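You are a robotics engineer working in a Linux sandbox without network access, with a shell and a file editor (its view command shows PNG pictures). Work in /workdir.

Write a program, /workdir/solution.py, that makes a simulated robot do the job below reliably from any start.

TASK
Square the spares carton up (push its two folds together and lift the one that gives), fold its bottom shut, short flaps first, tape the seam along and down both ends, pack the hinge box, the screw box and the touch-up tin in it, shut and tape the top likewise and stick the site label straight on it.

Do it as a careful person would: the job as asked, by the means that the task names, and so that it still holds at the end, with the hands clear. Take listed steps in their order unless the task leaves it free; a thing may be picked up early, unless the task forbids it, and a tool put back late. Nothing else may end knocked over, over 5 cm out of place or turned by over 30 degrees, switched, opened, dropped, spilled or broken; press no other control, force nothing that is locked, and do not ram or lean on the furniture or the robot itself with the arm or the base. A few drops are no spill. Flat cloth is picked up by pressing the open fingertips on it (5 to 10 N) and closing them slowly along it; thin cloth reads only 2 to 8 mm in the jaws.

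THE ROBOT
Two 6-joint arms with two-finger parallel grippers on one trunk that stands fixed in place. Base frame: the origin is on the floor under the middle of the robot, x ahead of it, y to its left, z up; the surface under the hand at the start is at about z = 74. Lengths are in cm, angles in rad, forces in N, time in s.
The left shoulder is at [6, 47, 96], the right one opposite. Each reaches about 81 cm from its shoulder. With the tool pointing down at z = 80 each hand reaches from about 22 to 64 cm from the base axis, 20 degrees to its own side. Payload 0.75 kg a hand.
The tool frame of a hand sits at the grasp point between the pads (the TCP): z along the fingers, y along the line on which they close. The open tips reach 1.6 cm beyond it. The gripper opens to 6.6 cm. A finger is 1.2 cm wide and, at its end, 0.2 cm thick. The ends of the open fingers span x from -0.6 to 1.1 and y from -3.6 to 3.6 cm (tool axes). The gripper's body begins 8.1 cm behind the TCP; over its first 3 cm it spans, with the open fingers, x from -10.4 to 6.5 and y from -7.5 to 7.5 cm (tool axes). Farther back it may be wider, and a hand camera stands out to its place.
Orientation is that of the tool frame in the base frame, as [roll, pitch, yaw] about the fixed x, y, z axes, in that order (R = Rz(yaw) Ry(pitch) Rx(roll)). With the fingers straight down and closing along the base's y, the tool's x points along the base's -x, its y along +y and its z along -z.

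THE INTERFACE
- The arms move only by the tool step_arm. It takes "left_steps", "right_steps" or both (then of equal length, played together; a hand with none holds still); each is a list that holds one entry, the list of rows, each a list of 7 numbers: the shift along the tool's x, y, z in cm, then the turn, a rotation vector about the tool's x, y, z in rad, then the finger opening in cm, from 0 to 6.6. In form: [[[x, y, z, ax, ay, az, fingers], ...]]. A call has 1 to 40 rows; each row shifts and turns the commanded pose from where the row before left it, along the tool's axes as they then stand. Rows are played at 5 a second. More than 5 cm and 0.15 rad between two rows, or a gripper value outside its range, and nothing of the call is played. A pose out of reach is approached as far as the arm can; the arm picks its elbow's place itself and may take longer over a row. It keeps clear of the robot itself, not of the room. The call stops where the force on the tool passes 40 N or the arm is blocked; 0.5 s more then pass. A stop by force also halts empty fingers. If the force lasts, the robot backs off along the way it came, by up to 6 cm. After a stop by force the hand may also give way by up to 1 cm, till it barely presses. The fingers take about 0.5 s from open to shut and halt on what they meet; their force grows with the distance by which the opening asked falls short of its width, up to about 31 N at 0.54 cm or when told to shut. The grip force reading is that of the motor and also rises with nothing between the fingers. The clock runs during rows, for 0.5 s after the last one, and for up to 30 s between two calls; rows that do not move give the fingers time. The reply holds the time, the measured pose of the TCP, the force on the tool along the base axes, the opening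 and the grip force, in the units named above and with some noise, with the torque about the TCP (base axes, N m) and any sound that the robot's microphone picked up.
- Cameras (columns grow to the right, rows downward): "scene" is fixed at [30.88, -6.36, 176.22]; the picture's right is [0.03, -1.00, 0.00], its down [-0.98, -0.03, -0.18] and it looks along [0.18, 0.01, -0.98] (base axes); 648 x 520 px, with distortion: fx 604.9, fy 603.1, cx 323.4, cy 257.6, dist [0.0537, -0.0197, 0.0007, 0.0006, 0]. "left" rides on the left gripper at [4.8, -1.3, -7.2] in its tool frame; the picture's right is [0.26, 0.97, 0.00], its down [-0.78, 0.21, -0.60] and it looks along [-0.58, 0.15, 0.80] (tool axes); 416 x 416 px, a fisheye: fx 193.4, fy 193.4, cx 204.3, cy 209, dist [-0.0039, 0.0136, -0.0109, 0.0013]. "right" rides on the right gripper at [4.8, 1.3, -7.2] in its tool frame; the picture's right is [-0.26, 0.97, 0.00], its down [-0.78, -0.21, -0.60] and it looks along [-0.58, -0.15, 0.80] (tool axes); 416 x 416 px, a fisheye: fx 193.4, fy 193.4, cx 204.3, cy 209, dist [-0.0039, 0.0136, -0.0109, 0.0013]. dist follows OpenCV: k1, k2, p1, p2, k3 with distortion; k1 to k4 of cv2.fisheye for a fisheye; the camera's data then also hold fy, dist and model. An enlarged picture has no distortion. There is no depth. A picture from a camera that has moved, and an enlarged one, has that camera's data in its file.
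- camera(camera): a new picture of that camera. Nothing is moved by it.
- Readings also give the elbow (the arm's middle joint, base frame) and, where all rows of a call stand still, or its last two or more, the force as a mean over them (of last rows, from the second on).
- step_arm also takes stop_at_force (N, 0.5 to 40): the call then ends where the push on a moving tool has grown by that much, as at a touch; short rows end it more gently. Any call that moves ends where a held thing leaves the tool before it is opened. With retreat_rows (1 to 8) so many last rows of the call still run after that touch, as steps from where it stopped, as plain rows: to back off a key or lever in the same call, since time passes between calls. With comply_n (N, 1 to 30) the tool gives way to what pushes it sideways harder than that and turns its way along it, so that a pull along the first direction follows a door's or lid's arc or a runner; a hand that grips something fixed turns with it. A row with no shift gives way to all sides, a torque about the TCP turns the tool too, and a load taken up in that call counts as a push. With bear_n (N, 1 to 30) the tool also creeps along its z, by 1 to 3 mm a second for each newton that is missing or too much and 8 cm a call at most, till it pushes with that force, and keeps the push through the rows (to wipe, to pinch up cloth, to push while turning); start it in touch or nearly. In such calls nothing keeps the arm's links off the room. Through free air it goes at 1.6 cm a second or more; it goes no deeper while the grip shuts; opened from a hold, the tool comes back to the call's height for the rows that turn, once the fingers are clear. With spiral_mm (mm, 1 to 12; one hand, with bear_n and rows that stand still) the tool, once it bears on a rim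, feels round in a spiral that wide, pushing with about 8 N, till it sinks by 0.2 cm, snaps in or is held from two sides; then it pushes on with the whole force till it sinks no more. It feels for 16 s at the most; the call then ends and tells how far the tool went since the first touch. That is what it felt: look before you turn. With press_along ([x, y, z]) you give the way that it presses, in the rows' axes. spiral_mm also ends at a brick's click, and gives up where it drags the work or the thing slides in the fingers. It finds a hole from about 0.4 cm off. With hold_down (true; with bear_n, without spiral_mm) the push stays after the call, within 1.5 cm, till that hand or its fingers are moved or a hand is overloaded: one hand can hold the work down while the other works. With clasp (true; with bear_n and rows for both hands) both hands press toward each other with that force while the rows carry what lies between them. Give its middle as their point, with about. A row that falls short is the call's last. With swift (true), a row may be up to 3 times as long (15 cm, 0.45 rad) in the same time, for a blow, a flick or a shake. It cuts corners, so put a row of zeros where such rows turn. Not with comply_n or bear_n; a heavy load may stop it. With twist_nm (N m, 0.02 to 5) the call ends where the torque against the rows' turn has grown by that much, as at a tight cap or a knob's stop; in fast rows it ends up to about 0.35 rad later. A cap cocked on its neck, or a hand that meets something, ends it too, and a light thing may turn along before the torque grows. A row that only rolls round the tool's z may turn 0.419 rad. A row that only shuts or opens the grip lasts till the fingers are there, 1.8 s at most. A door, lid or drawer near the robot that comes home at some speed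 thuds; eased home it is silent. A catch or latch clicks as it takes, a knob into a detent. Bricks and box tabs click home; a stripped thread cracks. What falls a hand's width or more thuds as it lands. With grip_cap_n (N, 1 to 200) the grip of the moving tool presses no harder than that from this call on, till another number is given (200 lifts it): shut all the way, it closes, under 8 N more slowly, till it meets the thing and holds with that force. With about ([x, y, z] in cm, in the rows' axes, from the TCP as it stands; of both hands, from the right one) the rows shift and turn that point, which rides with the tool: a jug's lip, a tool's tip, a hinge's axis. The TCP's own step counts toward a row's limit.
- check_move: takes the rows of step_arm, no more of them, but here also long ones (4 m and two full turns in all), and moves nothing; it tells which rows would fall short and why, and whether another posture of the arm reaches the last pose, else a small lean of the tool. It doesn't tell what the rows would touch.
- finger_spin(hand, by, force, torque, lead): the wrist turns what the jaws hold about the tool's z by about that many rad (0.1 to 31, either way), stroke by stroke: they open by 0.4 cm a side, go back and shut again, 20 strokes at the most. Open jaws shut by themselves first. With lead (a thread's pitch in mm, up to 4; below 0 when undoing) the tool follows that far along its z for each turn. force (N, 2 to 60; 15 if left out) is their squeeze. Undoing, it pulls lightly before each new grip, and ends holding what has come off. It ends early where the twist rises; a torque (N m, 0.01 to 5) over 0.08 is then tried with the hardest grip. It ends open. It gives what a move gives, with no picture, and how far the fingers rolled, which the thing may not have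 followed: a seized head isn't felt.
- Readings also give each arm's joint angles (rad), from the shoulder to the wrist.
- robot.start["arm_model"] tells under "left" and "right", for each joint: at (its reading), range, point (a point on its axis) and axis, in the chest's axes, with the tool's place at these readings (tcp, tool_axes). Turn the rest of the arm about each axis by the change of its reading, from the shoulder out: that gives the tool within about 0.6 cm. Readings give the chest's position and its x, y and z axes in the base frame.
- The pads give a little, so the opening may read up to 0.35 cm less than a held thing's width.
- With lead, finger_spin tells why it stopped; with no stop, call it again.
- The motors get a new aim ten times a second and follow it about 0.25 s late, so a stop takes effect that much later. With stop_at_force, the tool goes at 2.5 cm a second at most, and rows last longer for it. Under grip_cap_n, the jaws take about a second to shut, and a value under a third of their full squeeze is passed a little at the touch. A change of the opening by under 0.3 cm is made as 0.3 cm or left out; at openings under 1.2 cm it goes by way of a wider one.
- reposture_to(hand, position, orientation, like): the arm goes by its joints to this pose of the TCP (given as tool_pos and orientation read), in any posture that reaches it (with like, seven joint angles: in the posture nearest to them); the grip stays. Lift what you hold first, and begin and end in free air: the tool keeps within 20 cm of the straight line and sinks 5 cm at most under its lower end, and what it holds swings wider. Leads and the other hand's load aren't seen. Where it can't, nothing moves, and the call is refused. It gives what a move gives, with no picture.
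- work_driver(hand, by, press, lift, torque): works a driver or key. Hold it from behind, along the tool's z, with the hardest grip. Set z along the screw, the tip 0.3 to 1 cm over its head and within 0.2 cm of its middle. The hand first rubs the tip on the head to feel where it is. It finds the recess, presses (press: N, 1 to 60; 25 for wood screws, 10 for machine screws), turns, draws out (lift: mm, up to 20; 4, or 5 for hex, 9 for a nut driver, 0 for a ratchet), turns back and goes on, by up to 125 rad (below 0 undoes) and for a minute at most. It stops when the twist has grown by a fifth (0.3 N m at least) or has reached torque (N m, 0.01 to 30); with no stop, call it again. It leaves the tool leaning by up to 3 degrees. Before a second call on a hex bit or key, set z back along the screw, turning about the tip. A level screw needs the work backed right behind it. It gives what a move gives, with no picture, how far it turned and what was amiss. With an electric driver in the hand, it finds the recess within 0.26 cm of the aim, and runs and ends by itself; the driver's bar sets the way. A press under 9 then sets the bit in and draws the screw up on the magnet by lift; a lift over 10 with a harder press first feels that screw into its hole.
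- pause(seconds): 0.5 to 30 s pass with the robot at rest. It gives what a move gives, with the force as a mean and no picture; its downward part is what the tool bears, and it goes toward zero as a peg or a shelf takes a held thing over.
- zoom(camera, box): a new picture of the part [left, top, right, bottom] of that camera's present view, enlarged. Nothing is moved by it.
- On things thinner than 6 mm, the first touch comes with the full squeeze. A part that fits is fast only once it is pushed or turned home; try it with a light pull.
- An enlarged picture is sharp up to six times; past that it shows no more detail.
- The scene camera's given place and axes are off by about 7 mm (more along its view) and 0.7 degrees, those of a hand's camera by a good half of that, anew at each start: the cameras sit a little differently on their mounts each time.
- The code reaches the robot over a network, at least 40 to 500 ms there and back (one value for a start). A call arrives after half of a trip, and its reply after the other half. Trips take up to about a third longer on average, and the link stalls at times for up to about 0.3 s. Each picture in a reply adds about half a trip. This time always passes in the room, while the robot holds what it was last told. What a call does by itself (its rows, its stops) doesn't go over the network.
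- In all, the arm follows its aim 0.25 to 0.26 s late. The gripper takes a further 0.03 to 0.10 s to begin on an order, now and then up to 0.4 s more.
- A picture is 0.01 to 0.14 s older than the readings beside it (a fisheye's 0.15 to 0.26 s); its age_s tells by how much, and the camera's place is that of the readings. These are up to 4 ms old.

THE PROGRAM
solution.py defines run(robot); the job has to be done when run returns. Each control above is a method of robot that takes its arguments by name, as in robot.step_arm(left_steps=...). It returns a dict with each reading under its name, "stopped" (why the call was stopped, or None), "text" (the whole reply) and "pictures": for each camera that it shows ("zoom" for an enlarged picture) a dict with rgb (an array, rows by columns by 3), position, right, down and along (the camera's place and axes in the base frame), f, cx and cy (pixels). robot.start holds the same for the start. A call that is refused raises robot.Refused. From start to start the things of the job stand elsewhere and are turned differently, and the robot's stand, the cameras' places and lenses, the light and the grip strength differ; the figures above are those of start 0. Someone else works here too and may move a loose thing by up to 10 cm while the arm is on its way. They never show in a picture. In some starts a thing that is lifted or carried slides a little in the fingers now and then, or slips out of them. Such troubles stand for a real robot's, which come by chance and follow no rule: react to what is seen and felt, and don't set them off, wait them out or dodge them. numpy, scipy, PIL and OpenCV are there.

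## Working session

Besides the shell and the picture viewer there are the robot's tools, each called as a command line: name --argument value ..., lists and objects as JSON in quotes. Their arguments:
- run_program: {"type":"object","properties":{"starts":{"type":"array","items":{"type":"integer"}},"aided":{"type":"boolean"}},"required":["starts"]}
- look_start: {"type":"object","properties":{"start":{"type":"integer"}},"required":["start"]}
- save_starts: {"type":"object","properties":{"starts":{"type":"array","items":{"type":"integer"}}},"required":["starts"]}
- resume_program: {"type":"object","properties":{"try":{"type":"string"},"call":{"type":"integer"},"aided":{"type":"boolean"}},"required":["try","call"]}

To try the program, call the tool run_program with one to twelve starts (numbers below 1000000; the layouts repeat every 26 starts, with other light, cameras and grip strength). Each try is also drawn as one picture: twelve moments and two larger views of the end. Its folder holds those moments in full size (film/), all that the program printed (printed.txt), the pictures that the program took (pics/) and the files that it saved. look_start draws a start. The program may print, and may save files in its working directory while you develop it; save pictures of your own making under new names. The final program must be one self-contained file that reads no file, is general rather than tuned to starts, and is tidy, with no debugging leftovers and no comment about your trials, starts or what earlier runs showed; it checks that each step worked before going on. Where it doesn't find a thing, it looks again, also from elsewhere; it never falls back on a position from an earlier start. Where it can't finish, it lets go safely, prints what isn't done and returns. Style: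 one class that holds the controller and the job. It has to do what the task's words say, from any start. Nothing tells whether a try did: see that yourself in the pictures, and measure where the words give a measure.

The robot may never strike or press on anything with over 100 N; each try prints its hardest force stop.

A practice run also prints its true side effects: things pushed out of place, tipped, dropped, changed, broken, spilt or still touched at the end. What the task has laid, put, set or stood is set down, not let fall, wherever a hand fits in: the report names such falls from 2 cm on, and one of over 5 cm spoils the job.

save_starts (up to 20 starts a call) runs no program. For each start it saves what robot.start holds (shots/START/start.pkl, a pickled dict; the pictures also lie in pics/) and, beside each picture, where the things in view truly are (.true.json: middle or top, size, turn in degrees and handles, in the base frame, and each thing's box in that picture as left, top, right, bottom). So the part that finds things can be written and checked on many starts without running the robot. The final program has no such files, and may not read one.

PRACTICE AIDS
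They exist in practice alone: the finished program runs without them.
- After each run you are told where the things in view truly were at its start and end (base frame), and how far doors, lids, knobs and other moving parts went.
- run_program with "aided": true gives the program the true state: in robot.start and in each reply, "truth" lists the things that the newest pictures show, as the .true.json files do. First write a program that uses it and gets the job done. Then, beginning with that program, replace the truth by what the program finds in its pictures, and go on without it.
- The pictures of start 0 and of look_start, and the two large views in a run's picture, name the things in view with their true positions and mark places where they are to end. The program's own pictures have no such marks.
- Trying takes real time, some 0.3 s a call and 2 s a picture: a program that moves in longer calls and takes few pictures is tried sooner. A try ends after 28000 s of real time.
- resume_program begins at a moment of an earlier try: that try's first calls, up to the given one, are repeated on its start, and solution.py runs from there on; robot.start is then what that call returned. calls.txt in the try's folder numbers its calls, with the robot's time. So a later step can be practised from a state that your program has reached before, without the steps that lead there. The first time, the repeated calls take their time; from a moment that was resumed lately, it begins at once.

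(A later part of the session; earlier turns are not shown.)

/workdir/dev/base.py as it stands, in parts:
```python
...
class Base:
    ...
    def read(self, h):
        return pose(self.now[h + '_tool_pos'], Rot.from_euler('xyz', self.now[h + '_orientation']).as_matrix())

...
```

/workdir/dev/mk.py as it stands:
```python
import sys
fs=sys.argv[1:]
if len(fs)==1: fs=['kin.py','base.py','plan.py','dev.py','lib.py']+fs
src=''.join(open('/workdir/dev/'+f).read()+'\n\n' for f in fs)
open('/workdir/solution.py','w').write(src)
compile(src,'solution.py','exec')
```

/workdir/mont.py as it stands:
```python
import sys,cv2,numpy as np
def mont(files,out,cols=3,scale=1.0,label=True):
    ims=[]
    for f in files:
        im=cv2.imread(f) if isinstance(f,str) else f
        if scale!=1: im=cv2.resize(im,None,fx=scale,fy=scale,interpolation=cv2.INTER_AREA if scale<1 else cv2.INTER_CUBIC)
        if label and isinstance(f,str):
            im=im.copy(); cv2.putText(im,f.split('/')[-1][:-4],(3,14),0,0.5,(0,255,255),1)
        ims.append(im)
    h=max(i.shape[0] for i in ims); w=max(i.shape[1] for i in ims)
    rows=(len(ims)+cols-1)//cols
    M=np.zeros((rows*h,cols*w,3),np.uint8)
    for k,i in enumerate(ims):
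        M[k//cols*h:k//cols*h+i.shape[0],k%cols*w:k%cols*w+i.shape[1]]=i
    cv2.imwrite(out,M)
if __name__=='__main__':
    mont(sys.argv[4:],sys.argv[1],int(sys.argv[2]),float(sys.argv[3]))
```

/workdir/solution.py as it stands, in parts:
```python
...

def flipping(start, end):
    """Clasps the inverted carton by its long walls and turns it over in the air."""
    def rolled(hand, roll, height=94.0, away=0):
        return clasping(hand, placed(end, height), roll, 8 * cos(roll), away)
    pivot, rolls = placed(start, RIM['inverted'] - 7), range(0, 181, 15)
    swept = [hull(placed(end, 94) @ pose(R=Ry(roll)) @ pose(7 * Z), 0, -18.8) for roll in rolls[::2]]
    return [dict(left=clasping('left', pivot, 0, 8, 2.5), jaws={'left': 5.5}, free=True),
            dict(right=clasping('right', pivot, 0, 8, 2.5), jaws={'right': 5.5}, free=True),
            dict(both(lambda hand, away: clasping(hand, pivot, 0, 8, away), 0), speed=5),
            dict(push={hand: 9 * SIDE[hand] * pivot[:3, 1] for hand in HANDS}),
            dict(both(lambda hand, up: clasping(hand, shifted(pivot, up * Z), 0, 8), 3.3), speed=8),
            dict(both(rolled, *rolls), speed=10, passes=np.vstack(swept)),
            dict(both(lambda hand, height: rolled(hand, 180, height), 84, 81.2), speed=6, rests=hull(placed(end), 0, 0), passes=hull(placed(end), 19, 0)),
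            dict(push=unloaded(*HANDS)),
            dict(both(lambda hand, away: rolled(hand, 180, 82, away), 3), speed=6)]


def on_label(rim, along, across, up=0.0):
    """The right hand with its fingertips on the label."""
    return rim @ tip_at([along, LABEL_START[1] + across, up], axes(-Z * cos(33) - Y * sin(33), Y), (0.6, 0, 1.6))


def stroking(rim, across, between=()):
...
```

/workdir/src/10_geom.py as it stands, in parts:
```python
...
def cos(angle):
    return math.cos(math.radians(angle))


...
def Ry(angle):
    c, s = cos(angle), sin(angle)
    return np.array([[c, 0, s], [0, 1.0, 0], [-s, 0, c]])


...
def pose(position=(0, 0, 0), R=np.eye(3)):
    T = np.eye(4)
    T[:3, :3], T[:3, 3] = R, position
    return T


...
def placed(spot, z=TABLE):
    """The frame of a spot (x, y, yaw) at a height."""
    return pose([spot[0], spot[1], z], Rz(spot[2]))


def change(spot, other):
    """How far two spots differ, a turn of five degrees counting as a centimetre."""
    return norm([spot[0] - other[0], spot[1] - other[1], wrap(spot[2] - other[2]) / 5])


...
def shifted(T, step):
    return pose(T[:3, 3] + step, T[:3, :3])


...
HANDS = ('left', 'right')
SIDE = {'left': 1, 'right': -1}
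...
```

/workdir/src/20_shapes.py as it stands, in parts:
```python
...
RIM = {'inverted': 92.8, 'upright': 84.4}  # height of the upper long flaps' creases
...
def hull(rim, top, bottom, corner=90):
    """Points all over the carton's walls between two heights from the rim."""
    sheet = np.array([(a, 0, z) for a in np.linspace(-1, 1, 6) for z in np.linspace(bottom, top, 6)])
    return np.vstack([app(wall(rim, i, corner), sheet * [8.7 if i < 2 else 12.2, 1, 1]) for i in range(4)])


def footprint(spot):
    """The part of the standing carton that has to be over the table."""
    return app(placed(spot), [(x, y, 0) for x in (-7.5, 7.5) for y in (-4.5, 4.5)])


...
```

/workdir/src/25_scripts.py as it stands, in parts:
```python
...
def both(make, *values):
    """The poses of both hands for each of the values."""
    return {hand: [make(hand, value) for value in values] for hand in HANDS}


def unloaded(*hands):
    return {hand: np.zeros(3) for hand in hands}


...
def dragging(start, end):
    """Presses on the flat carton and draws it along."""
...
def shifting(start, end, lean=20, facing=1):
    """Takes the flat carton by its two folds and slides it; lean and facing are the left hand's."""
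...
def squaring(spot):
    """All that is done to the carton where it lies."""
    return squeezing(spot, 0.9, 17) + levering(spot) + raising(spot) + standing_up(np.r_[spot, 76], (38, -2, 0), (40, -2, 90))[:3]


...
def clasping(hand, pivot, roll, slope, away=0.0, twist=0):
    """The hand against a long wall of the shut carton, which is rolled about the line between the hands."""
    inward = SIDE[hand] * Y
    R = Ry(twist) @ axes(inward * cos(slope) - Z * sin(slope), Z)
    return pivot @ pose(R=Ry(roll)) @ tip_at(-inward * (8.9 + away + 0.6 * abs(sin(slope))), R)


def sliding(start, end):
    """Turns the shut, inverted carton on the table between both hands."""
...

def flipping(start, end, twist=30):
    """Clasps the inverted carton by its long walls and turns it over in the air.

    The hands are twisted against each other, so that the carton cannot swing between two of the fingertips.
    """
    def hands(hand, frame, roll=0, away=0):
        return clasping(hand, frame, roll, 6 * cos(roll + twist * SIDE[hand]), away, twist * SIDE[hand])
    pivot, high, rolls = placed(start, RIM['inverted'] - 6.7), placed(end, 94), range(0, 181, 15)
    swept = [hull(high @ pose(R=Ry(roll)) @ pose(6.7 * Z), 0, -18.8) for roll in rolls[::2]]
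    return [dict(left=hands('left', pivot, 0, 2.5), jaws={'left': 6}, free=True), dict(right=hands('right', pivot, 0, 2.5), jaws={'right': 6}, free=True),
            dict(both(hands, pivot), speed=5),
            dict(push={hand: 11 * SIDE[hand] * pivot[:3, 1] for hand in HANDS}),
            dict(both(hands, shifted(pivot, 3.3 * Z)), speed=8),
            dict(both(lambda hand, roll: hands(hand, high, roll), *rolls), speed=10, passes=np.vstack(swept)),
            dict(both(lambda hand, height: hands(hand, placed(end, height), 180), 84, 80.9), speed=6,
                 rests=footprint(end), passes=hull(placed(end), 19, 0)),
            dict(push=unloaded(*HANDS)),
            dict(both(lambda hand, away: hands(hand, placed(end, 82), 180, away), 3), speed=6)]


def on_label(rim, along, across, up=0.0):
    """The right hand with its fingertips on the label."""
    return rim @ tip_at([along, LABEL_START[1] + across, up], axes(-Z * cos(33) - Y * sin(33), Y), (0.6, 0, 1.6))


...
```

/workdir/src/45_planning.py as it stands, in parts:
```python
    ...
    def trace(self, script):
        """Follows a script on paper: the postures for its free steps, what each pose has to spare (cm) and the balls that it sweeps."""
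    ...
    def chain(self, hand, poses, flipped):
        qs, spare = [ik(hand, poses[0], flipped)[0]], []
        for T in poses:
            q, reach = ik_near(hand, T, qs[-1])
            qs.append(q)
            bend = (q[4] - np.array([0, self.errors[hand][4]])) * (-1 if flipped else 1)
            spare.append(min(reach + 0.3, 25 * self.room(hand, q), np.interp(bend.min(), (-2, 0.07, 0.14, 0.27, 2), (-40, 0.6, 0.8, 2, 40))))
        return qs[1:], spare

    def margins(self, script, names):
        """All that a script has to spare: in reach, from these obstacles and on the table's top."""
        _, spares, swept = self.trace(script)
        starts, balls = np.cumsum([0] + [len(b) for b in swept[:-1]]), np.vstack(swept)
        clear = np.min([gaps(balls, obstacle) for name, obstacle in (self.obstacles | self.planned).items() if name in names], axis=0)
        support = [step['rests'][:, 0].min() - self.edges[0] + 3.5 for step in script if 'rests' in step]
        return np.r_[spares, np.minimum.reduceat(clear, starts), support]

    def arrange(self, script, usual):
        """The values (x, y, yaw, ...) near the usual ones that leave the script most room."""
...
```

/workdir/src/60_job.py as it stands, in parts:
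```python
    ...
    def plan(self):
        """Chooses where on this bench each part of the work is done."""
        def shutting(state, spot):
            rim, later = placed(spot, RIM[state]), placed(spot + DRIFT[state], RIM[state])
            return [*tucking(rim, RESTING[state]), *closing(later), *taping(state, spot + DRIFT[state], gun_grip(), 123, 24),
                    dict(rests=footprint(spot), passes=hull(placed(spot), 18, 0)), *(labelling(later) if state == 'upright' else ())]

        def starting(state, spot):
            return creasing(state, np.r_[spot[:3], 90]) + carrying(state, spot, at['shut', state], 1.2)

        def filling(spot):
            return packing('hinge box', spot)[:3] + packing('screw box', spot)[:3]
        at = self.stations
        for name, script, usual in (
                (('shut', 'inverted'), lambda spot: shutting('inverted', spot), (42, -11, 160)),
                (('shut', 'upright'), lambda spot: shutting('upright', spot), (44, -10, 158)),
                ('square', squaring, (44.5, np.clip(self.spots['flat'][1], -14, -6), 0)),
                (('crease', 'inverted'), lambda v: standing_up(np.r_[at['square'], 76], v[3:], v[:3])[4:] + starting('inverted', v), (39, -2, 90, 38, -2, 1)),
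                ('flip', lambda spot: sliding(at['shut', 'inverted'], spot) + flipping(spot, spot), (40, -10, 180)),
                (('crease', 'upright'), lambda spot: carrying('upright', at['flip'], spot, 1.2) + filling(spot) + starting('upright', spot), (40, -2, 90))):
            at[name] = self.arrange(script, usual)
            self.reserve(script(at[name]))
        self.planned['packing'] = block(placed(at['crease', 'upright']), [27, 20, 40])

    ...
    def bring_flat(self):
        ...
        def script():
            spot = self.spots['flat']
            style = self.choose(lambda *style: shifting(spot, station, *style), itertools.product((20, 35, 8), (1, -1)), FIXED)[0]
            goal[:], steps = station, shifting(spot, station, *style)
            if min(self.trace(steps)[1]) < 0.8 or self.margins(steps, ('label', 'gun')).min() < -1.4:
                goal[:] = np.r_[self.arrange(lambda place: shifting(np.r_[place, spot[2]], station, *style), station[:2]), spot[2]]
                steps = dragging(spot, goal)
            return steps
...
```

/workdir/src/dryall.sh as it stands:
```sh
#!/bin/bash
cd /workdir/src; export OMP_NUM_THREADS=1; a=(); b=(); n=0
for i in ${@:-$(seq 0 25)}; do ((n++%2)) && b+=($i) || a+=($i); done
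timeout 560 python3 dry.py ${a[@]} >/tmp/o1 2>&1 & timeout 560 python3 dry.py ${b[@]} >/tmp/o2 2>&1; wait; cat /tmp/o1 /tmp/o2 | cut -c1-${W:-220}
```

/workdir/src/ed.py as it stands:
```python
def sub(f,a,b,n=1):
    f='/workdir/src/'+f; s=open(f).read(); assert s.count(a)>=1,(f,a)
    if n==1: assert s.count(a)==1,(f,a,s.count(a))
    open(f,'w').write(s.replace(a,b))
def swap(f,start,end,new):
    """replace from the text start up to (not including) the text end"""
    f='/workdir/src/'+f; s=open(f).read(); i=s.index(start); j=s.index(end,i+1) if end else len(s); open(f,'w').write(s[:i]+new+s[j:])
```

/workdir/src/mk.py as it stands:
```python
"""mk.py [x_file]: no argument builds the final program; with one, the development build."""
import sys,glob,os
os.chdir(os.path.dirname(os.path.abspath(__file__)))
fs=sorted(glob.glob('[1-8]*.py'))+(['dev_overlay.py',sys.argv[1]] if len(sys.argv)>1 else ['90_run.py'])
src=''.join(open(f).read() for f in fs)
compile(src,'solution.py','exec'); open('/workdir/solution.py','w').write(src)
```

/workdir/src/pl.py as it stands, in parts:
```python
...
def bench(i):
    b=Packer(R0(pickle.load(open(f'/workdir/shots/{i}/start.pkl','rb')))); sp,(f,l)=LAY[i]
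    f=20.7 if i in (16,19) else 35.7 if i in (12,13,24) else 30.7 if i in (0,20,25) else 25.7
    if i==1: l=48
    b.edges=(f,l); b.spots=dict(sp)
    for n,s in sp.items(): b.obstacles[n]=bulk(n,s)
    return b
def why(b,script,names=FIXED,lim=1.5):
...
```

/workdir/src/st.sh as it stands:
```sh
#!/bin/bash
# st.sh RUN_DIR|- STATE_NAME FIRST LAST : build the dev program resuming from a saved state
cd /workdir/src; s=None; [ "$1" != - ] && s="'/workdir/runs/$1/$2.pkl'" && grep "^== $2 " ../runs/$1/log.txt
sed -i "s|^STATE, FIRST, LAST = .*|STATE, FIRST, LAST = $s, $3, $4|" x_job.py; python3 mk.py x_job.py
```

```bash
cd /workdir/src; cat vz.py | head -20; cat > /tmp/t1.py <<'E'
exec(open('/workdir/src/pl.py').read())
import sys
def flipping2(start,end,twist,sl):
    def hands(hand, frame, roll=0, away=0):
        return clasping(hand, frame, roll, sl * cos(roll + twist * SIDE[hand]), away, twist * SIDE[hand])
    pivot, high, rolls = placed(start, RIM['inverted'] - 6.7), placed(end, 94), range(0, 181, 15)
    swept = [hull(high @ pose(R=Ry(roll)) @ pose(6.7 * Z), 0, -18.8) for roll in rolls[::2]]
    return [dict(left=hands('left', pivot, 0, 2.5), jaws={'left': 6}, free=True), dict(right=hands('right', pivot, 0, 2.5), jaws={'right': 6}, free=True),
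            dict(both(hands, pivot), speed=5),
            dict(both(hands, shifted(pivot, 3.3 * Z)), speed=8),
            dict(both(lambda hand, roll: hands(hand, high, roll), *rolls), speed=10, passes=np.vstack(swept)),
            dict(both(lambda hand, height: hands(hand, placed(end, height), 180), 84, 80.9), speed=6,
                 rests=footprint(end), passes=hull(placed(end), 19, 0)),
            dict(both(lambda hand, away: hands(hand, placed(end, 82), 180, away), 3), speed=6)]
for i in (0,1,12,13,16,24):
    b=bench(i)
    for tw,sl in ((0,6),(-30,6),(-30,9),(-20,8),(-45,8)):
        sc=lambda spot: sliding(np.array([42,-11,160.]), spot)+flipping2(spot,spot,tw,sl)
        v=b.arrange(sc,(40,-10,175))
        print(i,tw,sl,v.round(1),why(b,sc(v),lim=1))
E
python3 mk.py; OMP_NUM_THREADS=1 python3 /tmp/t1.py
```

```text
import sys,glob,pickle,os,time
os.chdir('/workdir/src')
sys.path.insert(0,'/workdir/src')
exec(''.join(open(f).read() for f in sorted(glob.glob('[1-8]*.py'))))
np.set_printoptions(precision=2, suppress=True, linewidth=220)
STARTS=[31,45,47,49,37,38,42,32,35,28,46,41]
def dumps(s,run='059'): return [pickle.load(open(f,'rb')) for f in sorted(glob.glob(f'/workdir/runs/{run}_start{s}/dump/*.pkl'))]
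def show(ims,cols,name='/tmp/a.png'):
    H=max(i.shape[0] for i in ims); W=max(i.shape[1] for i in ims)
    ims=[i if i.ndim==3 else np.dstack([i]*3) for i in ims]
    ims=[np.pad(np.clip(i,0,255).astype(np.uint8),((0,H-i.shape[0]+2),(0,W-i.shape[1]+2),(0,0))) for i in ims]
    while len(ims)%cols: ims.append(ims[0]*0)
    cv2.imwrite(name,np.vstack([np.hstack(ims[i:i+cols]) for i in range(0,len(ims),cols)])[...,::-1])
class R0:
    def __init__(s,now): s.start=now
def setup(ds):
    b=Packer(R0(ds[0]['now'])); vs=[]
    for d in ds:
        b.now=d['now']; vs.append(b.view(d['src'],d['pic']))
    return b,vs
0 0 6 [ 40. -10. 175.] 
0 -30 6 [ 37.7  -9.8 168.5] 
0 -30 9 [ 37.5  -9.6 167.5] 
0 -20 8 [ 38.2   0.5 158. ] 
0 -45 8 [ 40. -10. 175.] 
1 0 6 [ 40. -10. 175.] 
1 -30 6 [ 37.3  -9.8 169.1] 
1 -30 9 [ 36.9  -9.8 168.3] 
1 -20 8 [ 35.6  11.7 163. ] 
1 -45 8 [ 39.4  -9.1 174. ] 
12 0 6 [ 42.  -10.  175.8] 
12 -30 6 [ 42.5  -5.5 163.1] 
12 -30 9 [ 42.4   5.1 164.1] 
12 -20 8 [ 42.6   8.1 155.9] 
12 -45 8 [ 42.  -10.  175.8] 
13 0 6 [ 42.  -10.  175.8] 
13 -30 6 [ 41.7  -9.8 165.8] r8j6=0.9
13 -30 9 [ 41.5  -9.2 165.5] l10label#14=0.8 r8j6=0.7 rest2=0.9 rest9=0.9
13 -20 8 [ 42.5  21.7 158.7] 
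13 -45 8 [ 42.  -10.  175.8] 
16 0 6 [ 38.7 -11.  175.3] 
16 -30 6 [ 36.7  -9.7 170. ] 
16 -30 9 [ 36.4  -9.3 169.1] 
16 -20 8 [ 36.4  -2.6 198.3] 
16 -45 8 [ 39.4 -10.  175.7] 
24 0 6 [ 42.  -10.  175.8] 
24 -30 6 [ 42.6  -5.2 163. ] 
24 -30 9 [ 42.6  -4.9 162.4] 
24 -20 8 [ 42.7   9.1 156.1] 
24 -45 8 [ 42.  -10.  175.8] 
```

```bash
cd /workdir/src; cat > /tmp/e.py <<'E'
from ed import *
swap('25_scripts.py','def flipping(','def on_label(','''def flipping(start, end):
    """Clasps the inverted carton by its long walls, at its centre of mass, and turns it over in the air.

    The hands are crossed, so that all four fingertips bear and the carton cannot swing between two of them.
    """
    def hands(hand, frame, roll=0, away=0):
        twist = -45 * SIDE[hand]
        return clasping(hand, frame, roll, 8 * cos(roll + twist), away, twist)
    pivot, high, rolls = placed(start, RIM['inverted'] - 6.5), placed(end, 94), range(0, 181, 15)
    swept = [hull(high @ pose(R=Ry(roll)) @ pose(6.5 * Z), 0, -18.8) for roll in rolls[::2]]
    return [dict(left=hands('left', pivot, 0, 2.5), jaws={'left': 5.5}, free=True), dict(right=hands('right', pivot, 0, 2.5), jaws={'right': 5.5}, free=True),
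            dict(both(hands, pivot), speed=5),
            dict(push={hand: 11 * SIDE[hand] * pivot[:3, 1] for hand in HANDS}),
            dict(both(hands, shifted(pivot, 3.3 * Z)), speed=8),
            dict(both(lambda hand, roll: hands(hand, high, roll), *rolls), speed=10, passes=np.vstack(swept)),
            dict(both(lambda hand, height: hands(hand, placed(end, height), 180), 84, 80.7), speed=6,
                 rests=footprint(end), passes=hull(placed(end), 19, 0)),
            dict(push=unloaded(*HANDS)),
            dict(both(lambda hand, away: hands(hand, placed(end, 82), 180, away), 3), speed=6)]


''')
sub('60_job.py',"(40, -10, 180))","(40, -10, 175))")
sub('60_job.py',".min() < -1.4:",".min() < -0.5:")
E
PYTHONPATH=. python3 /tmp/e.py; ./st.sh - - 0 99; ./dryall.sh; for s in 53 69; do grep '^####' ../runs/090_start$s/log.txt | tr '\n' ' '; echo; done
```

```text
0 822 s cpu 12
2 810 s cpu 14 
    tight stand_up:1749 r2plate#18=-0.1
4 799 s cpu 11
6 834 s cpu 13
8 124 s cpu 13 
    tight bring_flat:1710 c7leaflet=-0.4 
    tight square_up:1733 l3label#15=-0.1 
    tight stand_up:1749 r2plate#18=-1.7 r4plate#17=-1.2 
    TROUBLE the work is out of reach [('stand_up', 1749), ('approach', 1525)] 
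    FAILED stand_up
10 810 s cpu 16 
    tight square_up:1733 c4label=-0.1 
    tight stand_up:1749 r2plate#18=-0.2
12 798 s cpu 12
14 802 s cpu 15 
    tight square_up:1733 c4label=0.0
16 836 s cpu 18 
    tight square_up:1722 r3gun#15=0.0 
    tight square_up:1733 c4label=-0.5
18 815 s cpu 12
20 813 s cpu 11
22 801 s cpu 14 
    tight stand_up:1749 r2plate#18=-0.3
24 788 s cpu 12
1 794 s cpu 13 
    tight square_up:1733 c4label=0.0
3 788 s cpu 11
5 838 s cpu 17
7 823 s cpu 15 
    tight square_up:1733 c4label=0.0
9 795 s cpu 15 
    tight bring_flat:1710 l3label#15=-0.1 c7leaflet=-1.2 
    tight square_up:1722 c6leaflet=-1.2 
    tight square_up:1733 c4label=0.0
11 839 s cpu 15
13 798 s cpu 13
15 830 s cpu 16
17 806 s cpu 13
19 162 s cpu 19 
    tight square_up:1733 l0label#10=-0.4 l3label#9=-0.3 c4label=-1.1 
    tight stand_up:1749 l2plate#18=-0.7 r2plate#18=-1.0 r4plate#17=0.0 
    TROUBLE the work is out of reach [('stand_up', 1749), ('approach', 1525)] 
    FAILED stand_up
21 806 s cpu 17 
    tight square_up:1733 c4label=0.0
23 344 s cpu 58 
    TROUBLE the flat carton does not follow the hands [('square_up', 1719), ('bring_flat', 1713)] 
    FAILED square_up
25 826 s cpu 12
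#### 0 survey t=0 cpu=1 #### 1 plan t=127 cpu=13 #### 2 make_room t=127 cpu=22 #### 3 square_up t=171 cpu=22 #### 4 stand_up t=295 cpu=25 #### 5 fold_shorts t=330 cpu=26 #### 6 shut t=353 cpu=27 #### 7 turn_over t=628 cpu=34 #### 8 pack_hinge t=742 cpu=40 
#### 0 survey t=0 cpu=0 #### 1 plan t=109 cpu=13 #### 2 make_room t=109 cpu=17 #### 3 square_up t=162 cpu=18 #### 4 stand_up t=266 cpu=20 #### 5 fold_shorts t=297 cpu=21 #### 6 shut t=318 cpu=22 #### 7 turn_over t=557 cpu=28 #### 8 pack_hinge t=628 cpu=31 #### 9 pack_screw t=686 cpu=33 #### 10 pack_tin t=713 cpu=35 #### 11 fold_shorts t=737 cpu=35 #### 12 shut t=756 cpu=37 
```

```bash
cd /workdir/src; cat > /tmp/t1.py <<'E'
exec(open('/workdir/src/pl.py').read())
for i in (8,9,19,23,16,2,10,22):
    b=bench(i); print(i,b.edges,{k:np.round(v).astype(int).tolist() for k,v in b.spots.items() if k in('flat','label','gun','leaflet')})
    v=b.arrange(squaring,(44.5, np.clip(b.spots['flat'][1], -14, -6), 0))
    print('   ',v.round(1),why(b,squaring(v),lim=1))
E
OMP_NUM_THREADS=1 python3 /tmp/t1.py; grep -n "bring_flat" /tmp/dry/23/log.txt | head -20 | cut -c1-150; sed -n 20,42p vz.py | cut -c1-200
```

```text
8 (25.7, np.float64(49.5)) {'flat': [45, -9, 19], 'label': [54, 15, -1], 'gun': [44, -49, 3], 'leaflet': [67, -23, -2]}
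    [ 42.3 -11.6  -8.1] l10label#10=0.0 l13label#15=-0.1 r2gun#4=0.9 r3gun#4=0.7 r4gun#4=0.9 r5gun#4=0.7 r6gun#4=0.6 r19plate#18=-1.7 c6gun=0.8
9 (25.7, np.float64(49.75)) {'flat': [43, -4, -16], 'label': [50, 23, 0], 'gun': [41, -44, 9], 'leaflet': [65, -11, 0]}
    [46.4 -4.9 19. ] r2gun#9=0.9 r3gun#9=0.7 r6gun#15=1.0 c6leaflet=-1.2 c6gun=0.3 c14label=-0.0
19 (20.7, np.float64(40.0)) {'gun': [43, -57, 0], 'label': [52, 8, 8], 'flat': [37, -19, -16], 'leaflet': [68, -34, 8]}
    [ 41.6 -13.2  -0.8] l2label#9=0.3 l3label#9=0.3 l10label#10=-0.4 l13label#9=-0.3 l19plate#18=-0.7 r2gun#4=0.5 r3gun#4=0.2 r4gun#4=0.7 r5gun#4=0.6 r6gun#4=0.7 r6gun#15=0.7 r19plate#18=-1.0 c14label=-1.1
23 (25.7, np.float64(29.25)) {'label': [56, 1, -5], 'flat': [52, -27, -36], 'gun': [55, -69, 9], 'leaflet': [76, -26, -4]}
    [ 42.8 -21.3   0.8] l2j2=1.0 l3j2=0.5 l19plate#18=0.3 r19plate#18=0.6 c14label=-0.4
16 (20.7, np.float64(45.0)) {'flat': [33, -15, 37], 'gun': [40, -57, 16], 'label': [56, 10, 32], 'leaflet': [71, -12, -4]}
    [ 43.1 -12.3   3.1] l19plate#18=0.1 r2gun#4=0.7 r3gun#15=-0.0 r4gun#4=0.9 r5gun#15=0.5 r6gun#15=0.3 c14label=-0.5
2 (25.7, np.float64(48.0)) {'flat': [36, -10, 8], 'label': [54, 22, -6], 'gun': [45, -49, 27], 'leaflet': [65, -14, 2]}
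    [42.9 -4.3 -2.6] l10label#10=0.3 l13label#9=0.5 l19plate#18=0.9 r2gun#4=1.0 r3gun#4=0.8 r19plate#18=-0.1 c14label=0.8
10 (25.7, np.float64(44.75)) {'label': [56, 13, 0], 'flat': [45, -12, 0], 'gun': [44, -53, 9], 'leaflet': [69, -20, 0]}
    [43.  -8.8 -3.7] l10label#10=0.0 l13label#10=0.9 r3gun#4=0.9 r19plate#18=-0.2 c14label=-0.1
22 (25.7, np.float64(49.75)) {'flat': [41, -4, 4], 'label': [54, 27, -13], 'gun': [44, -43, 3], 'leaflet': [75, -2, -2]}
    [43.2  0.4 -4.9] l10label#10=0.5 l13label#9=0.3 r2gun#4=0.9 r3gun#4=0.8 r19plate#18=-0.3
41:[30] bring_flat:1710 R p[ 43.8 -35.4  81.6] e[-0.  0.  0.] F[-0.  1.  0.] w6.6
42:[31] bring_flat:1710 R p[ 43.8 -35.4  76.9] e[-0. -0. -0.] F[-0.  1.  0.] w6.6
43:[32] bring_flat:1710 R p[ 33.5 -25.8  77.4] e[0.2 0.2 0.6] F[-0.  1.  0.] w6.6
44:[33] bring_flat:1710 R p[ 33.4 -25.9  82. ] e[0.1 0.1 0.4] F[-0.  1.  0.] w6.6
45:[34] bring_flat:1712 L p[ 31.5  41.7 110.6] e[ 0.3 -0.1 -0.5] F[ 2. -2.  1.] w6.199999999999999
46:[35] bring_flat:1712 R p[ 31.2 -41.9 111.1] e[-0. -0. -0.] F[-0.  1.  0.] w6.6
47:[36] bring_flat:1710 R p[ 33.2 -26.   81.6] e[ 0. -0.  0.] F[-0.  1.  0.] w6.6
48:[37] bring_flat:1710 R p[ 33.2 -26.   76.9] e[-0. -0. -0.] F[-0.  1.  0.] w6.6
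49:[38] bring_flat:1710 R p[ 33.2 -26.   76.9] e[-0. -0. -0.] F[-0.  1.  0.] w6.6
50:[39] bring_flat:1710 R p[ 33.4 -25.9  82. ] e[0.1 0.1 0.4] F[-0.  1.  0.] w6.6
51:[40] bring_flat:1712 R p[ 31.2 -41.9 111.1] e[0. 0. 0.] F[-0.  1.  0.] w6.6
52:[41] bring_flat:1710 R p[ 33.2 -26.   81.6] e[ 0.  0. -0.] F[-0.  1.  0.] w6.6
53:[42] bring_flat:1710 R p[ 33.2 -26.   76.9] e[-0. -0. -0.] F[-0.  1.  0.] w6.6
54:[43] bring_flat:1710 R p[ 33.2 -26.   76.9] e[-0. -0. -0.] F[-0.  1.  0.] w6.6
55:[44] bring_flat:1710 R p[ 33.4 -25.9  82. ] e[0.1 0.1 0.4] F[-0.  1.  0.] w6.6
56:[45] bring_flat:1712 R p[ 31.2 -41.9 111.1] e[ 0. -0.  0.] F[-0.  1.  0.] w6.6
57:[46] bring_flat:1710 R p[ 33.2 -26.   81.6] e[ 0.  0. -0.] F[-0.  1.  0.] w6.6
58:[47] bring_flat:1710 R p[ 33.2 -26.   76.9] e[-0. -0. -0.] F[-0.  1.  0.] w6.6
59:[48] bring_flat:1710 R p[ 33.2 -26.   76.9] e[-0. -0. -0.] F[-0.  1.  0.] w6.6
60:[49] bring_flat:1710 R p[ 33.4 -25.9  82. ] e[0.1 0.1 0.4] F[-0.  1.  0.] w6.6
    return b,vs
def truths(things):
    o={}
    for n,k,dy in (('flat','spares carton',90),('hinge box','hinge box',0),('screw box','screw box',90),('tin','touch-up tin',0),('gun','red tape gun',0),('label','site label',90)):
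        if k in things: t=things[k]; o[n]=np.array([*t['centre'][:2],wrap(t['yaw']+dy)],float)
    return o
def draw(b,v,spots,reach=0.4,scale=1,crop=None):
    im=cv2.resize(v['picture']['rgb'],None,fx=scale,fy=scale,interpolation=cv2.INTER_CUBIC); eye=b.eye(v)
    for n,s in spots.items():
        parts=shape(n,s); i,l,f,nn,c=outline(v,eye,parts,reach)
        if len(i):
            for p,q in zip(project(v['picture'],eye,placed_points(parts,i,l)),f):
                cv2.circle(im,tuple(int(round(a)) for a in (q+.5)*scale-.5),0 if scale<2 else 1,(255,0,255),-1); cv2.circle(im,tuple(int(round(a)) for a in (p+.5)*scale-.5),0 if scale<2 else 1,(0,255,
    return im
def load(key,call):
    run,st=key.split('_'); f=[x for x in sorted(glob.glob(f'/workdir/runs/{run}_start{st}/dump/*.pkl')) if int(x.split('/')[-1][:4])>=call][0]
    d=pickle.load(open(f,'rb')); b=Packer(R0(d['now'])); b.errors=d['errors']; b.grey=d['grey']; b.spots=d['spots']; b.q={h:b.joints(h) for h in HANDS}
    return b,b.view(d['src'],d['pic']),d
def true_carton(d,name,near):
    T=d['things']; t=T['inside']; f='bottom' if name=='inverted' else 'top'; c=T['left wall']['now']
    return np.array([*t['top'][:2], near+wrap(t['yaw']-near,180), c if name=='inverted' else 180-c]+[T.get(f'{w} {f} flap',{}).get('now',0) for w in ('left','right','front','back')])
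def state(key,name):
    run,st=key.split('_'); b=Packer.__new__(Packer); b.__dict__.update(pickle.load(open(f'/workdir/runs/{run}_start{st}/{name}.pkl','rb'))); return b
```

```bash
cd /workdir; python3 mont.py /tmp/a.png 2 0.8 shots/8/pics/*scene.png shots/9/pics/*scene.png shots/19/pics/*scene.png shots/23/pics/*scene.png
```

```text
(no output)
```

View /tmp/a.png

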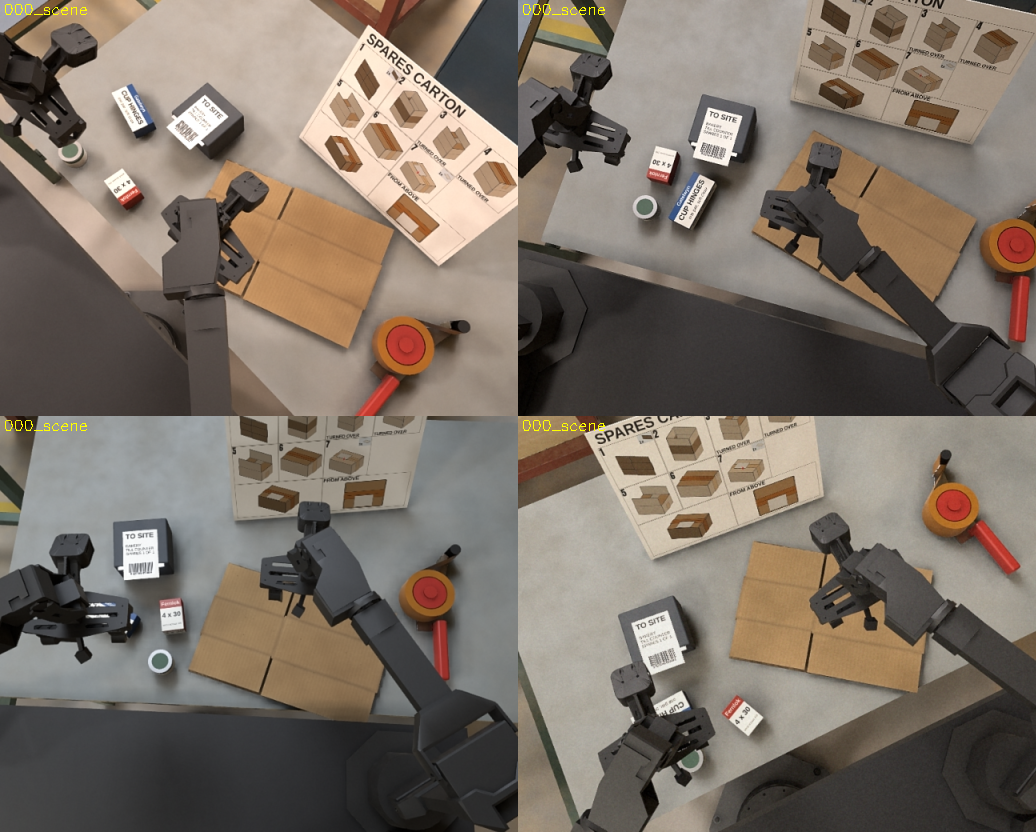

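```bash
cd /workdir/src; cat > /tmp/e.py <<'E'
from ed import *
sub('45_planning.py',"(-40, 0.6, 0.8, 2, 40)","(-40, 0.6, 1.3, 2, 40)")
sub('45_planning.py',"        return np.r_[spares, np.minimum.reduceat","        return np.r_[np.minimum(spares, 4 * np.array(spares) - 4.4), np.minimum.reduceat")
sub('45_planning.py','"""All that a script has to spare: in reach, from these obstacles and on the table\'s top."""','"""All that a script has to spare: in reach, which weighs most, from these obstacles and on the table\'s top."""')
sub('60_job.py','''            if min(self.trace(steps)[1]) < 0.8 or self.margins(steps, ('label', 'gun')).min() < -0.5:
                goal[:] = np.r_[self.arrange(lambda place: shifting(np.r_[place, spot[2]], station, *style), station[:2]), spot[2]]
                steps = dragging(spot, goal)
''','''            if self.margins(steps, ('label', 'gun')).min() < -0.5:
                nearer = np.r_[self.arrange(lambda place: shifting(np.r_[place, spot[2]], station, *style), station[:2]), spot[2]]
                if change(nearer, spot) > 1.5:
                    goal[:], steps = nearer, dragging(spot, nearer)
''')
E
PYTHONPATH=. python3 /tmp/e.py; ./st.sh - - 0 99; ./dryall.sh 8 9 19 23 16 2 10 22 12 20; cat 30_vision.py
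```

```text
8 811 s cpu 16 
    tight bring_flat:1711 c7leaflet=-0.4 
    tight square_up:1723 r3gun#4=0.0 
    tight square_up:1734 l0label#10=-0.4 l3label#9=-0.2 c4label=-1.2 
    tight stand_up:1750 r2plate#18=-0.4
19 837 s cpu 17 
    tight square_up:1723 r3gun#4=-0.2 
    tight square_up:1734 l0label#10=-0.4 l3label#9=-0.3 c4label=-1.3 
    tight stand_up:1750 l2plate#18=-0.2
16 832 s cpu 19 
    tight square_up:1723 r3gun#15=0.0 
    tight square_up:1734 c4label=-0.5
10 814 s cpu 16 
    tight square_up:1734 l0label#10=0.0 c4label=-0.1 
    tight stand_up:1750 r2plate#18=-0.2
12 152 s cpu 7 
    TROUBLE the left hand cannot reach [43. -6. 76.] [('square_up', 1723), ('rows', 1048), ('posture', 1034)] 
    FAILED square_up
9 797 s cpu 16 
    tight bring_flat:1711 l3label#15=-0.1 c7leaflet=-1.2 
    tight square_up:1723 c6leaflet=-1.2 
    tight square_up:1734 c4label=0.0
23 217 s cpu 31 
    tight bring_flat:1711 c2label=-1.8 
    tight bring_flat:1711 c2label=-3.6 
    tight bring_flat:1711 c2label=-4.3 
    tight bring_flat:1711 l7label#9=-2.4 c7label=-4.3 
    TROUBLE the left hand cannot reach [41. -8. 76.] [('square_up', 1720), ('bring_flat', 1711), ('rows', 1048), ('posture', 1034)] 
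    FAILED square_up
2 808 s cpu 17 
    tight stand_up:1750 r2plate#18=-0.1
22 803 s cpu 16 
    tight square_up:1734 c4label=0.0 
    tight stand_up:1750 r2plate#18=-0.1
20 813 s cpu 12
# ---------------------------------------------------------------- pictures

def camera_pose(picture):
    R = Rotation.from_matrix(np.column_stack([picture['right'], picture['down'], picture['along']]))
    return pose(picture['position'], R.as_matrix())


def project(picture, eye, points):
    """The pixels at which a camera at the pose eye sees these points."""
    d = (np.asarray(points, float) - eye[:3, 3]) @ eye[:3, :3]
    x, y, z = d[..., 0], d[..., 1], d[..., 2]
    if picture.get('model') == 'fisheye':
        r = np.hypot(x, y) + 1e-9
        angle = np.arctan2(r, z)
        scale = angle * np.polyval([*picture['dist'][::-1], 1], np.minimum(angle, 1.3) ** 2) / r
        x, y = x * scale, y * scale
    else:
        x, y = x / z, y / z
        k1, k2, p1, p2, k3 = picture.get('dist', np.zeros(5))
        r2 = np.minimum(x * x + y * y, 1.5)
        scale = 1 + r2 * (k1 + r2 * (k2 + r2 * k3))
        x, y = x * scale + 2 * p1 * x * y + p2 * (r2 + 2 * x * x), y * scale + 2 * p2 * x * y + p1 * (r2 + 2 * y * y)
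    return np.stack([picture['cx'] + picture['f'] * x, picture['cy'] + picture.get('fy', picture['f']) * y], axis=-1)


def sample(image, pixels):
    """The image's values at these pixels, 0 outside it."""
    pixels = np.float32(pixels)
    return cv2.remap(image, pixels[..., 0], pixels[..., 1], cv2.INTER_LINEAR)


def grid(xs, ys, z):
    return np.stack([*np.meshgrid(xs, ys, indexing='ij'), np.full((len(xs), len(ys)), float(z))], axis=-1)


def ramp(value, low, high):
    return np.clip((value - low) / (high - low), 0, 1)


def table_grey(picture):
    points = grid(np.arange(36, 75), np.arange(-62, 40), TABLE)
    rgb = sample(picture['rgb'], project(picture, camera_pose(picture), points)).reshape(-1, 3) + 1.0
    light = rgb.mean(axis=1)
    plain = (np.abs(rgb[:, 0] - rgb[:, 2]) < 0.34 * light) & (light > 0.55 * np.percentile(light[light > 2], 80))
    return np.float32(np.median(rgb[plain], axis=0))


def colour_maps(picture, grey):
    """How well each pixel fits each of the things' colours, from 0 to 1."""
    rgb = cv2.GaussianBlur(np.float32(picture['rgb']), (0, 0), 0.7) / grey
    r, g, b = rgb.transpose(2, 0, 1) + 0.03
    warm, rosy, light = (r - b) / (r + b), (r - g) / (r + g), rgb.mean(axis=2)
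    maps = {'card': ramp(warm, 0.12, 0.22) * ramp(warm, 0.56, 0.48) * ramp(rosy, 0.24, 0.18) * ramp(light, 0.1, 0.2),
            'tape': ramp(warm, 0.38, 0.5),
            'orange': ramp(warm, 0.42, 0.55) * ramp(rosy, 0.42, 0.34),
            'red': ramp(rosy, 0.04, 0.14) * ramp(rosy / np.maximum(warm, 0.01), 0.6, 0.8),
            'blue': ramp(warm, -0.04, -0.16) * ramp(light, 0.15, 0.3),
            'green': ramp(rosy, -0.03, -0.08) * ramp(g - b, 0, 0.04),
            'white': ramp(light, 0.95, 1.25) * ramp(np.abs(warm), 0.2, 0.1),
            'pale': ramp(light, 0.55, 1.05),
            'plain': ramp(light, 0.45, 0.7) * ramp(warm, 0.26, 0.12),
            'dark': ramp(light, 0.7, 0.5) * ramp(np.abs(warm), 0.3, 0.2),
            'known': np.ones_like(light), 'rgb': rgb}
    maps['paper'] = ramp(light + 3 * warm, 0.8, 1.4) * ramp(warm, 0.25, 0.15)
    maps['face'] = maps['card'] * ramp(light, 0.45, 0.75)
    maps['lit card'] = maps['card'] * ramp(light, 0.33, 0.55)
    if picture.get('model') == 'fisheye':
        rows, columns = np.indices(light.shape)
        maps['known'] *= np.hypot(columns - picture['cx'], rows - picture['cy']) < 195
    return maps


def cast(origin, points, parts):
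    """The colour that each ray from the origin through the points meets first, '' for none."""
    depth, first = np.full(points.shape[:-1], np.inf), np.full(points.shape[:-1], -1)
    for i, (_, frame, half, rounded) in enumerate(parts):
        start, way = app(inv(frame), origin) / half, (points - origin) @ frame[:3, :3] / half + 1e-9
        ends = (-1 - start) / way, (1 - start) / way
        near, far = np.minimum(*ends).max(axis=-1), np.maximum(*ends).min(axis=-1)
        hit = (0 < near) & (near < far) & (near < depth)
        if rounded:
            hit &= norm((start + near[..., None] * way)[..., :2]) < 1
        depth[hit], first[hit] = near[hit], i
    return np.array([p[0] for p in parts] + [''])[first]


def hidden(origin, points, balls):
    """Whether one of the balls lies between the origin and each point."""
    way, to = points - origin, balls[:, :3] - origin
    along = way @ to.T / norm(way)[..., None]
    inside = ((to ** 2).sum(axis=1) - along ** 2 < balls[:, 3] ** 2) & (along > 0) & (along < norm(way)[..., None] + 1)
    return inside.any(axis=-1)


def edge_points(half, rounded):
    """Points along a part's edges and the edges' directions, in its own frame and in half sizes."""
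    if rounded:
        angles = np.linspace(0, 2 * math.pi, 32, endpoint=False)
        c, s = np.cos(angles), np.sin(angles)
        return np.column_stack([c, s, np.ones(32)]), np.column_stack([-s, c, np.zeros(32)])
    points, directions = [], []
    for axis in np.flatnonzero(half > 0.5):
        steps = np.linspace(-1, 1, int(5 * math.sqrt(half[axis])) + 4)[1:-1]
        for corner, step in itertools.product(itertools.product((-1, 1), repeat=2), steps):
            if half[2] > 0.05 or corner[1] > 0:
                points.append(np.insert(np.array(corner, float), axis, step))
                directions.append(np.eye(3)[axis])
    return np.array(points), np.array(directions)


def placed_points(parts, index, local):
    frames, halves = (np.array([p[k] for p in parts])[index] for k in (1, 2))
    return np.einsum('nij,nj->ni', frames[:, :3, :3], local * halves) + frames[:, :3, 3]


def outline(view, eye, parts, reach):
    """Matches the outlines of a thing's colours with edges up to reach (cm) away in the picture.

    Gives the parts' numbers, points in their frames, the pixels found for them and the edges' normals there.
    """
    picture, maps, origin = view['picture'], view['maps'], eye[:3, 3]
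    marks = [(i, *edge_points(p[2], p[3])) for i, p in enumerate(parts) if p[0] in TRACED]
    index = np.concatenate([[i] * len(points) for i, points, _ in marks])
    local, directions = (np.vstack([m[k] for m in marks]) for k in (1, 2))
    points, colour = placed_points(parts, index, local), np.array([p[0] for p in parts])[index]
    directions = placed_points(parts, index, local + directions) - points
    directions /= norm(directions)[:, None]
    side = np.cross(directions, points - origin)
    side /= norm(side)[:, None] + 1e-9
    pixel = norm(points - origin) / picture['f']
    offsets = np.column_stack([-2.5 * pixel, -0.2 * pixel, 0.2 * pixel, 2.5 * pixel])
    seen = cast(origin, points[:, None] + offsets[..., None] * side[:, None], parts)
    own = seen == colour[:, None]
    side[own[:, 3]] *= -1
    at = project(picture, eye, points)
    keep = (own[:, 0] == own[:, 1]) & (own[:, 1] != own[:, 2]) & (own[:, 2] == own[:, 3]) & (seen != 'any').all(axis=1)
    keep &= (colour != 'pale') | (seen == 'dark').any(axis=1)
    keep &= (sample(maps['known'], at[None])[0] > 0.9) & ~hidden(origin, points, view['arms'])
    if not keep.any():
        return index[keep], local[keep], at[keep], at[keep], 0
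    index, local, points, colour, directions, side, at = (a[keep] for a in (index, local, points, colour, directions, side, at))
    normal = (project(picture, eye, points + 0.05 * directions) - at)[:, ::-1] * [1, -1]
    normal *= np.sign(((project(picture, eye, points + 0.05 * side) - at) * normal).sum(axis=1, keepdims=True)) / norm(normal)[:, None]
    span = np.maximum(reach / pixel[keep], 1.5)[:, None]
    steps = np.arange(-math.ceil(span.max()) - 3, math.ceil(span.max()) + 3.1, 0.5)
    line = at[:, None] + steps[:, None] * normal[:, None]
    fits = sum(sample(maps[c], line) * (colour == c)[:, None] for c in set(colour))
    dark, known = sample(maps['dark'], line), sample(maps['known'], line)
    drop = (fits[:, :-12] + fits[:, 3:-9] - fits[:, 9:-3] - fits[:, 12:]) / 2 * (known[:, 12:] > 0.9) * (np.abs(steps[6:-6]) <= span)
    trusted = (colour == 'pale') | (colour == 'card') & ~hidden(origin, points, view['arms'] * [1, 1, 1, 1.8])
    drop *= (np.minimum(dark[:, 12:], dark[:, 9:-3]) < 0.5) | trusted[:, None]
    best = (drop - 0.15 * np.abs(steps[6:-6]) / span).argmax(axis=1)
    found = at + steps[6:-6][best][:, None] * normal
    profile = sample(maps['rgb'], found[:, None] + np.linspace(-2.5, 2.5, 11)[:, None] * normal[:, None])
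    contrast = profile[:, :1] - profile[:, -1:]
    share = np.clip(((profile - profile[:, -1:]) * contrast).sum(axis=2) / ((contrast ** 2).sum(axis=2) + 1e-6), 0, 1)
    found += ((share.sum(axis=1) - 0.5) / 2 - 2.5)[:, None] * normal
    good = drop[np.arange(len(best)), best] > 0.35
    return index[good], local[good], found[good], normal[good], len(good)


TRACED = ('card', 'face', 'red', 'blue', 'green', 'pale', 'plain')

ERROR_SPREAD = (np.repeat([0.7, 1.2, 0.012], [2, 1, 3]),  # of the scene camera's place and axes
                np.repeat([0.04, 0.4, 0.006, 0.001, 0.3, 0.5, 0.006], [6, 3, 2, 1, 2, 1, 3]))  # of an arm's joints, footing, camera
NUDGE = 0.001


def spread(spot):
    """How far each value of a spot may be off; a carton with all its flaps shut has a fixed shape."""
    return np.array([3, 3, 10, 1.5, 0.1, 0.1, 0.1, 0.1] if min(spot[4:], default=0) > 89 else [3.0, 3, 10, 6, 15, 15, 15, 15])[:len(spot)]


def nudges(spreads):
    return np.vstack([0 * spreads, NUDGE * np.diag(spreads)])
```

```bash
cd /workdir/src; grep -n -B8 TROUBLE /tmp/dry/12/log.txt | head -14 | cut -c1-200; grep "^(" /tmp/dry/12/log.txt /tmp/dry/23/log.txt | cut -c1-500;  grep "find flat" /tmp/dry/12/log.txt /tmp/dry/23/log.txt | uniq | cut -c1-100
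```

```text
34-[23] bring_flat:1711 R p[ 41.8 -30.9  77.6] e[0.3 0.1 0.7] F[ 0.  1. -0.] w6.6
35-[24] bring_flat:1711 R p[ 41.7 -31.   82.1] e[0.2 0.1 0.6] F[ 0.  1. -0.] w6.6
36-[25] bring_flat:1713 L p[ 31.4  41.8 110.7] e[ 0.2 -0.1 -0.4] F[0. 0. 1.] w5.9
37-[26] bring_flat:1713 R p[ 31.2 -41.9 111.1] e[-0. -0. -0.] F[ 0.  1. -0.] w6.6
38-[27] square_up:1723 L p[42.7 -6.3 81.7] e[ 0.  0. -0.] F[0. 0. 1.] w4
39-[28] square_up:1723 R p[ 41.9 -51.1  81.7] e[ 0. -0.  0.] F[ 0.  1. -0.] w4
40-[29] square_up:1723 L p[42.7 -6.3 76.7] e[ 0. -0.  0.] F[0. 0. 1.] w4 R p[ 41.9 -51.1  76.7] e[0. 0. 0.] F[ 0.  1. -0.] w4
41-[29] square_up:1723 L p[42.7 -6.3 76.7] e[ 0. -0.  0.] F[0. 0. 1.] w4 R p[ 41.9 -51.1  76.7] e[0. 0. 0.] F[ 0.  1. -0.] w4
42:TROUBLE the left hand cannot reach [43. -6. 76.] [('square_up', 1723), ('rows', 1048), ('posture', 1034)]
--
46-[33] let_go:1903 L p[42.9 -5.5 84.3] e[ 0.2 -0.3  1.7] F[0. 0. 1.] w5.0
47-[34] let_go:1910 L p[ 31.2  41.9 111.1] e[-0. -0.  0.] F[0. 0. 1.] w5.0
48-[35] let_go:1903 R p[ 42.1 -52.6  83. ] e[ 0.2 -0.1  0.6] F[ 0.  1. -0.] w5.0
49-[36] let_go:1910 R p[ 31.2 -41.9 111.1] e[-0.  0.  0.] F[ 0.  1. -0.] w5.0
/tmp/dry/12/log.txt:(35.7, np.float64(40.0)) {('shut', 'inverted'): array([ 42.85,  -4.76, 144.43]), ('shut', 'upright'): array([ 45.65,  -8.33, 144.6 ]), 'square': array([ 43.95, -19.88,   0.99]), ('crease', 'inverted'): array([39.  , -2.  , 87.83, 37.54, -1.55,  1.52]), 'flip': array([ 41.97, -10.  , 175.78]), ('crease', 'upright'): array([39.09, -0.78, 89.48])}
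/tmp/dry/23/log.txt:(25.7, np.float64(29.25)) {('shut', 'inverted'): array([ 39.43, -11.65, 155.28]), ('shut', 'upright'): array([ 44.86, -12.29, 147.78]), 'square': array([ 42.62, -21.08,   1.3 ]), ('crease', 'inverted'): array([39.11, -4.06, 89.58, 35.74, -9.11,  4.21]), 'flip': array([ 37.41, -11.12, 174.92]), ('crease', 'upright'): array([36.54, -2.26, 88.6 ])}
```

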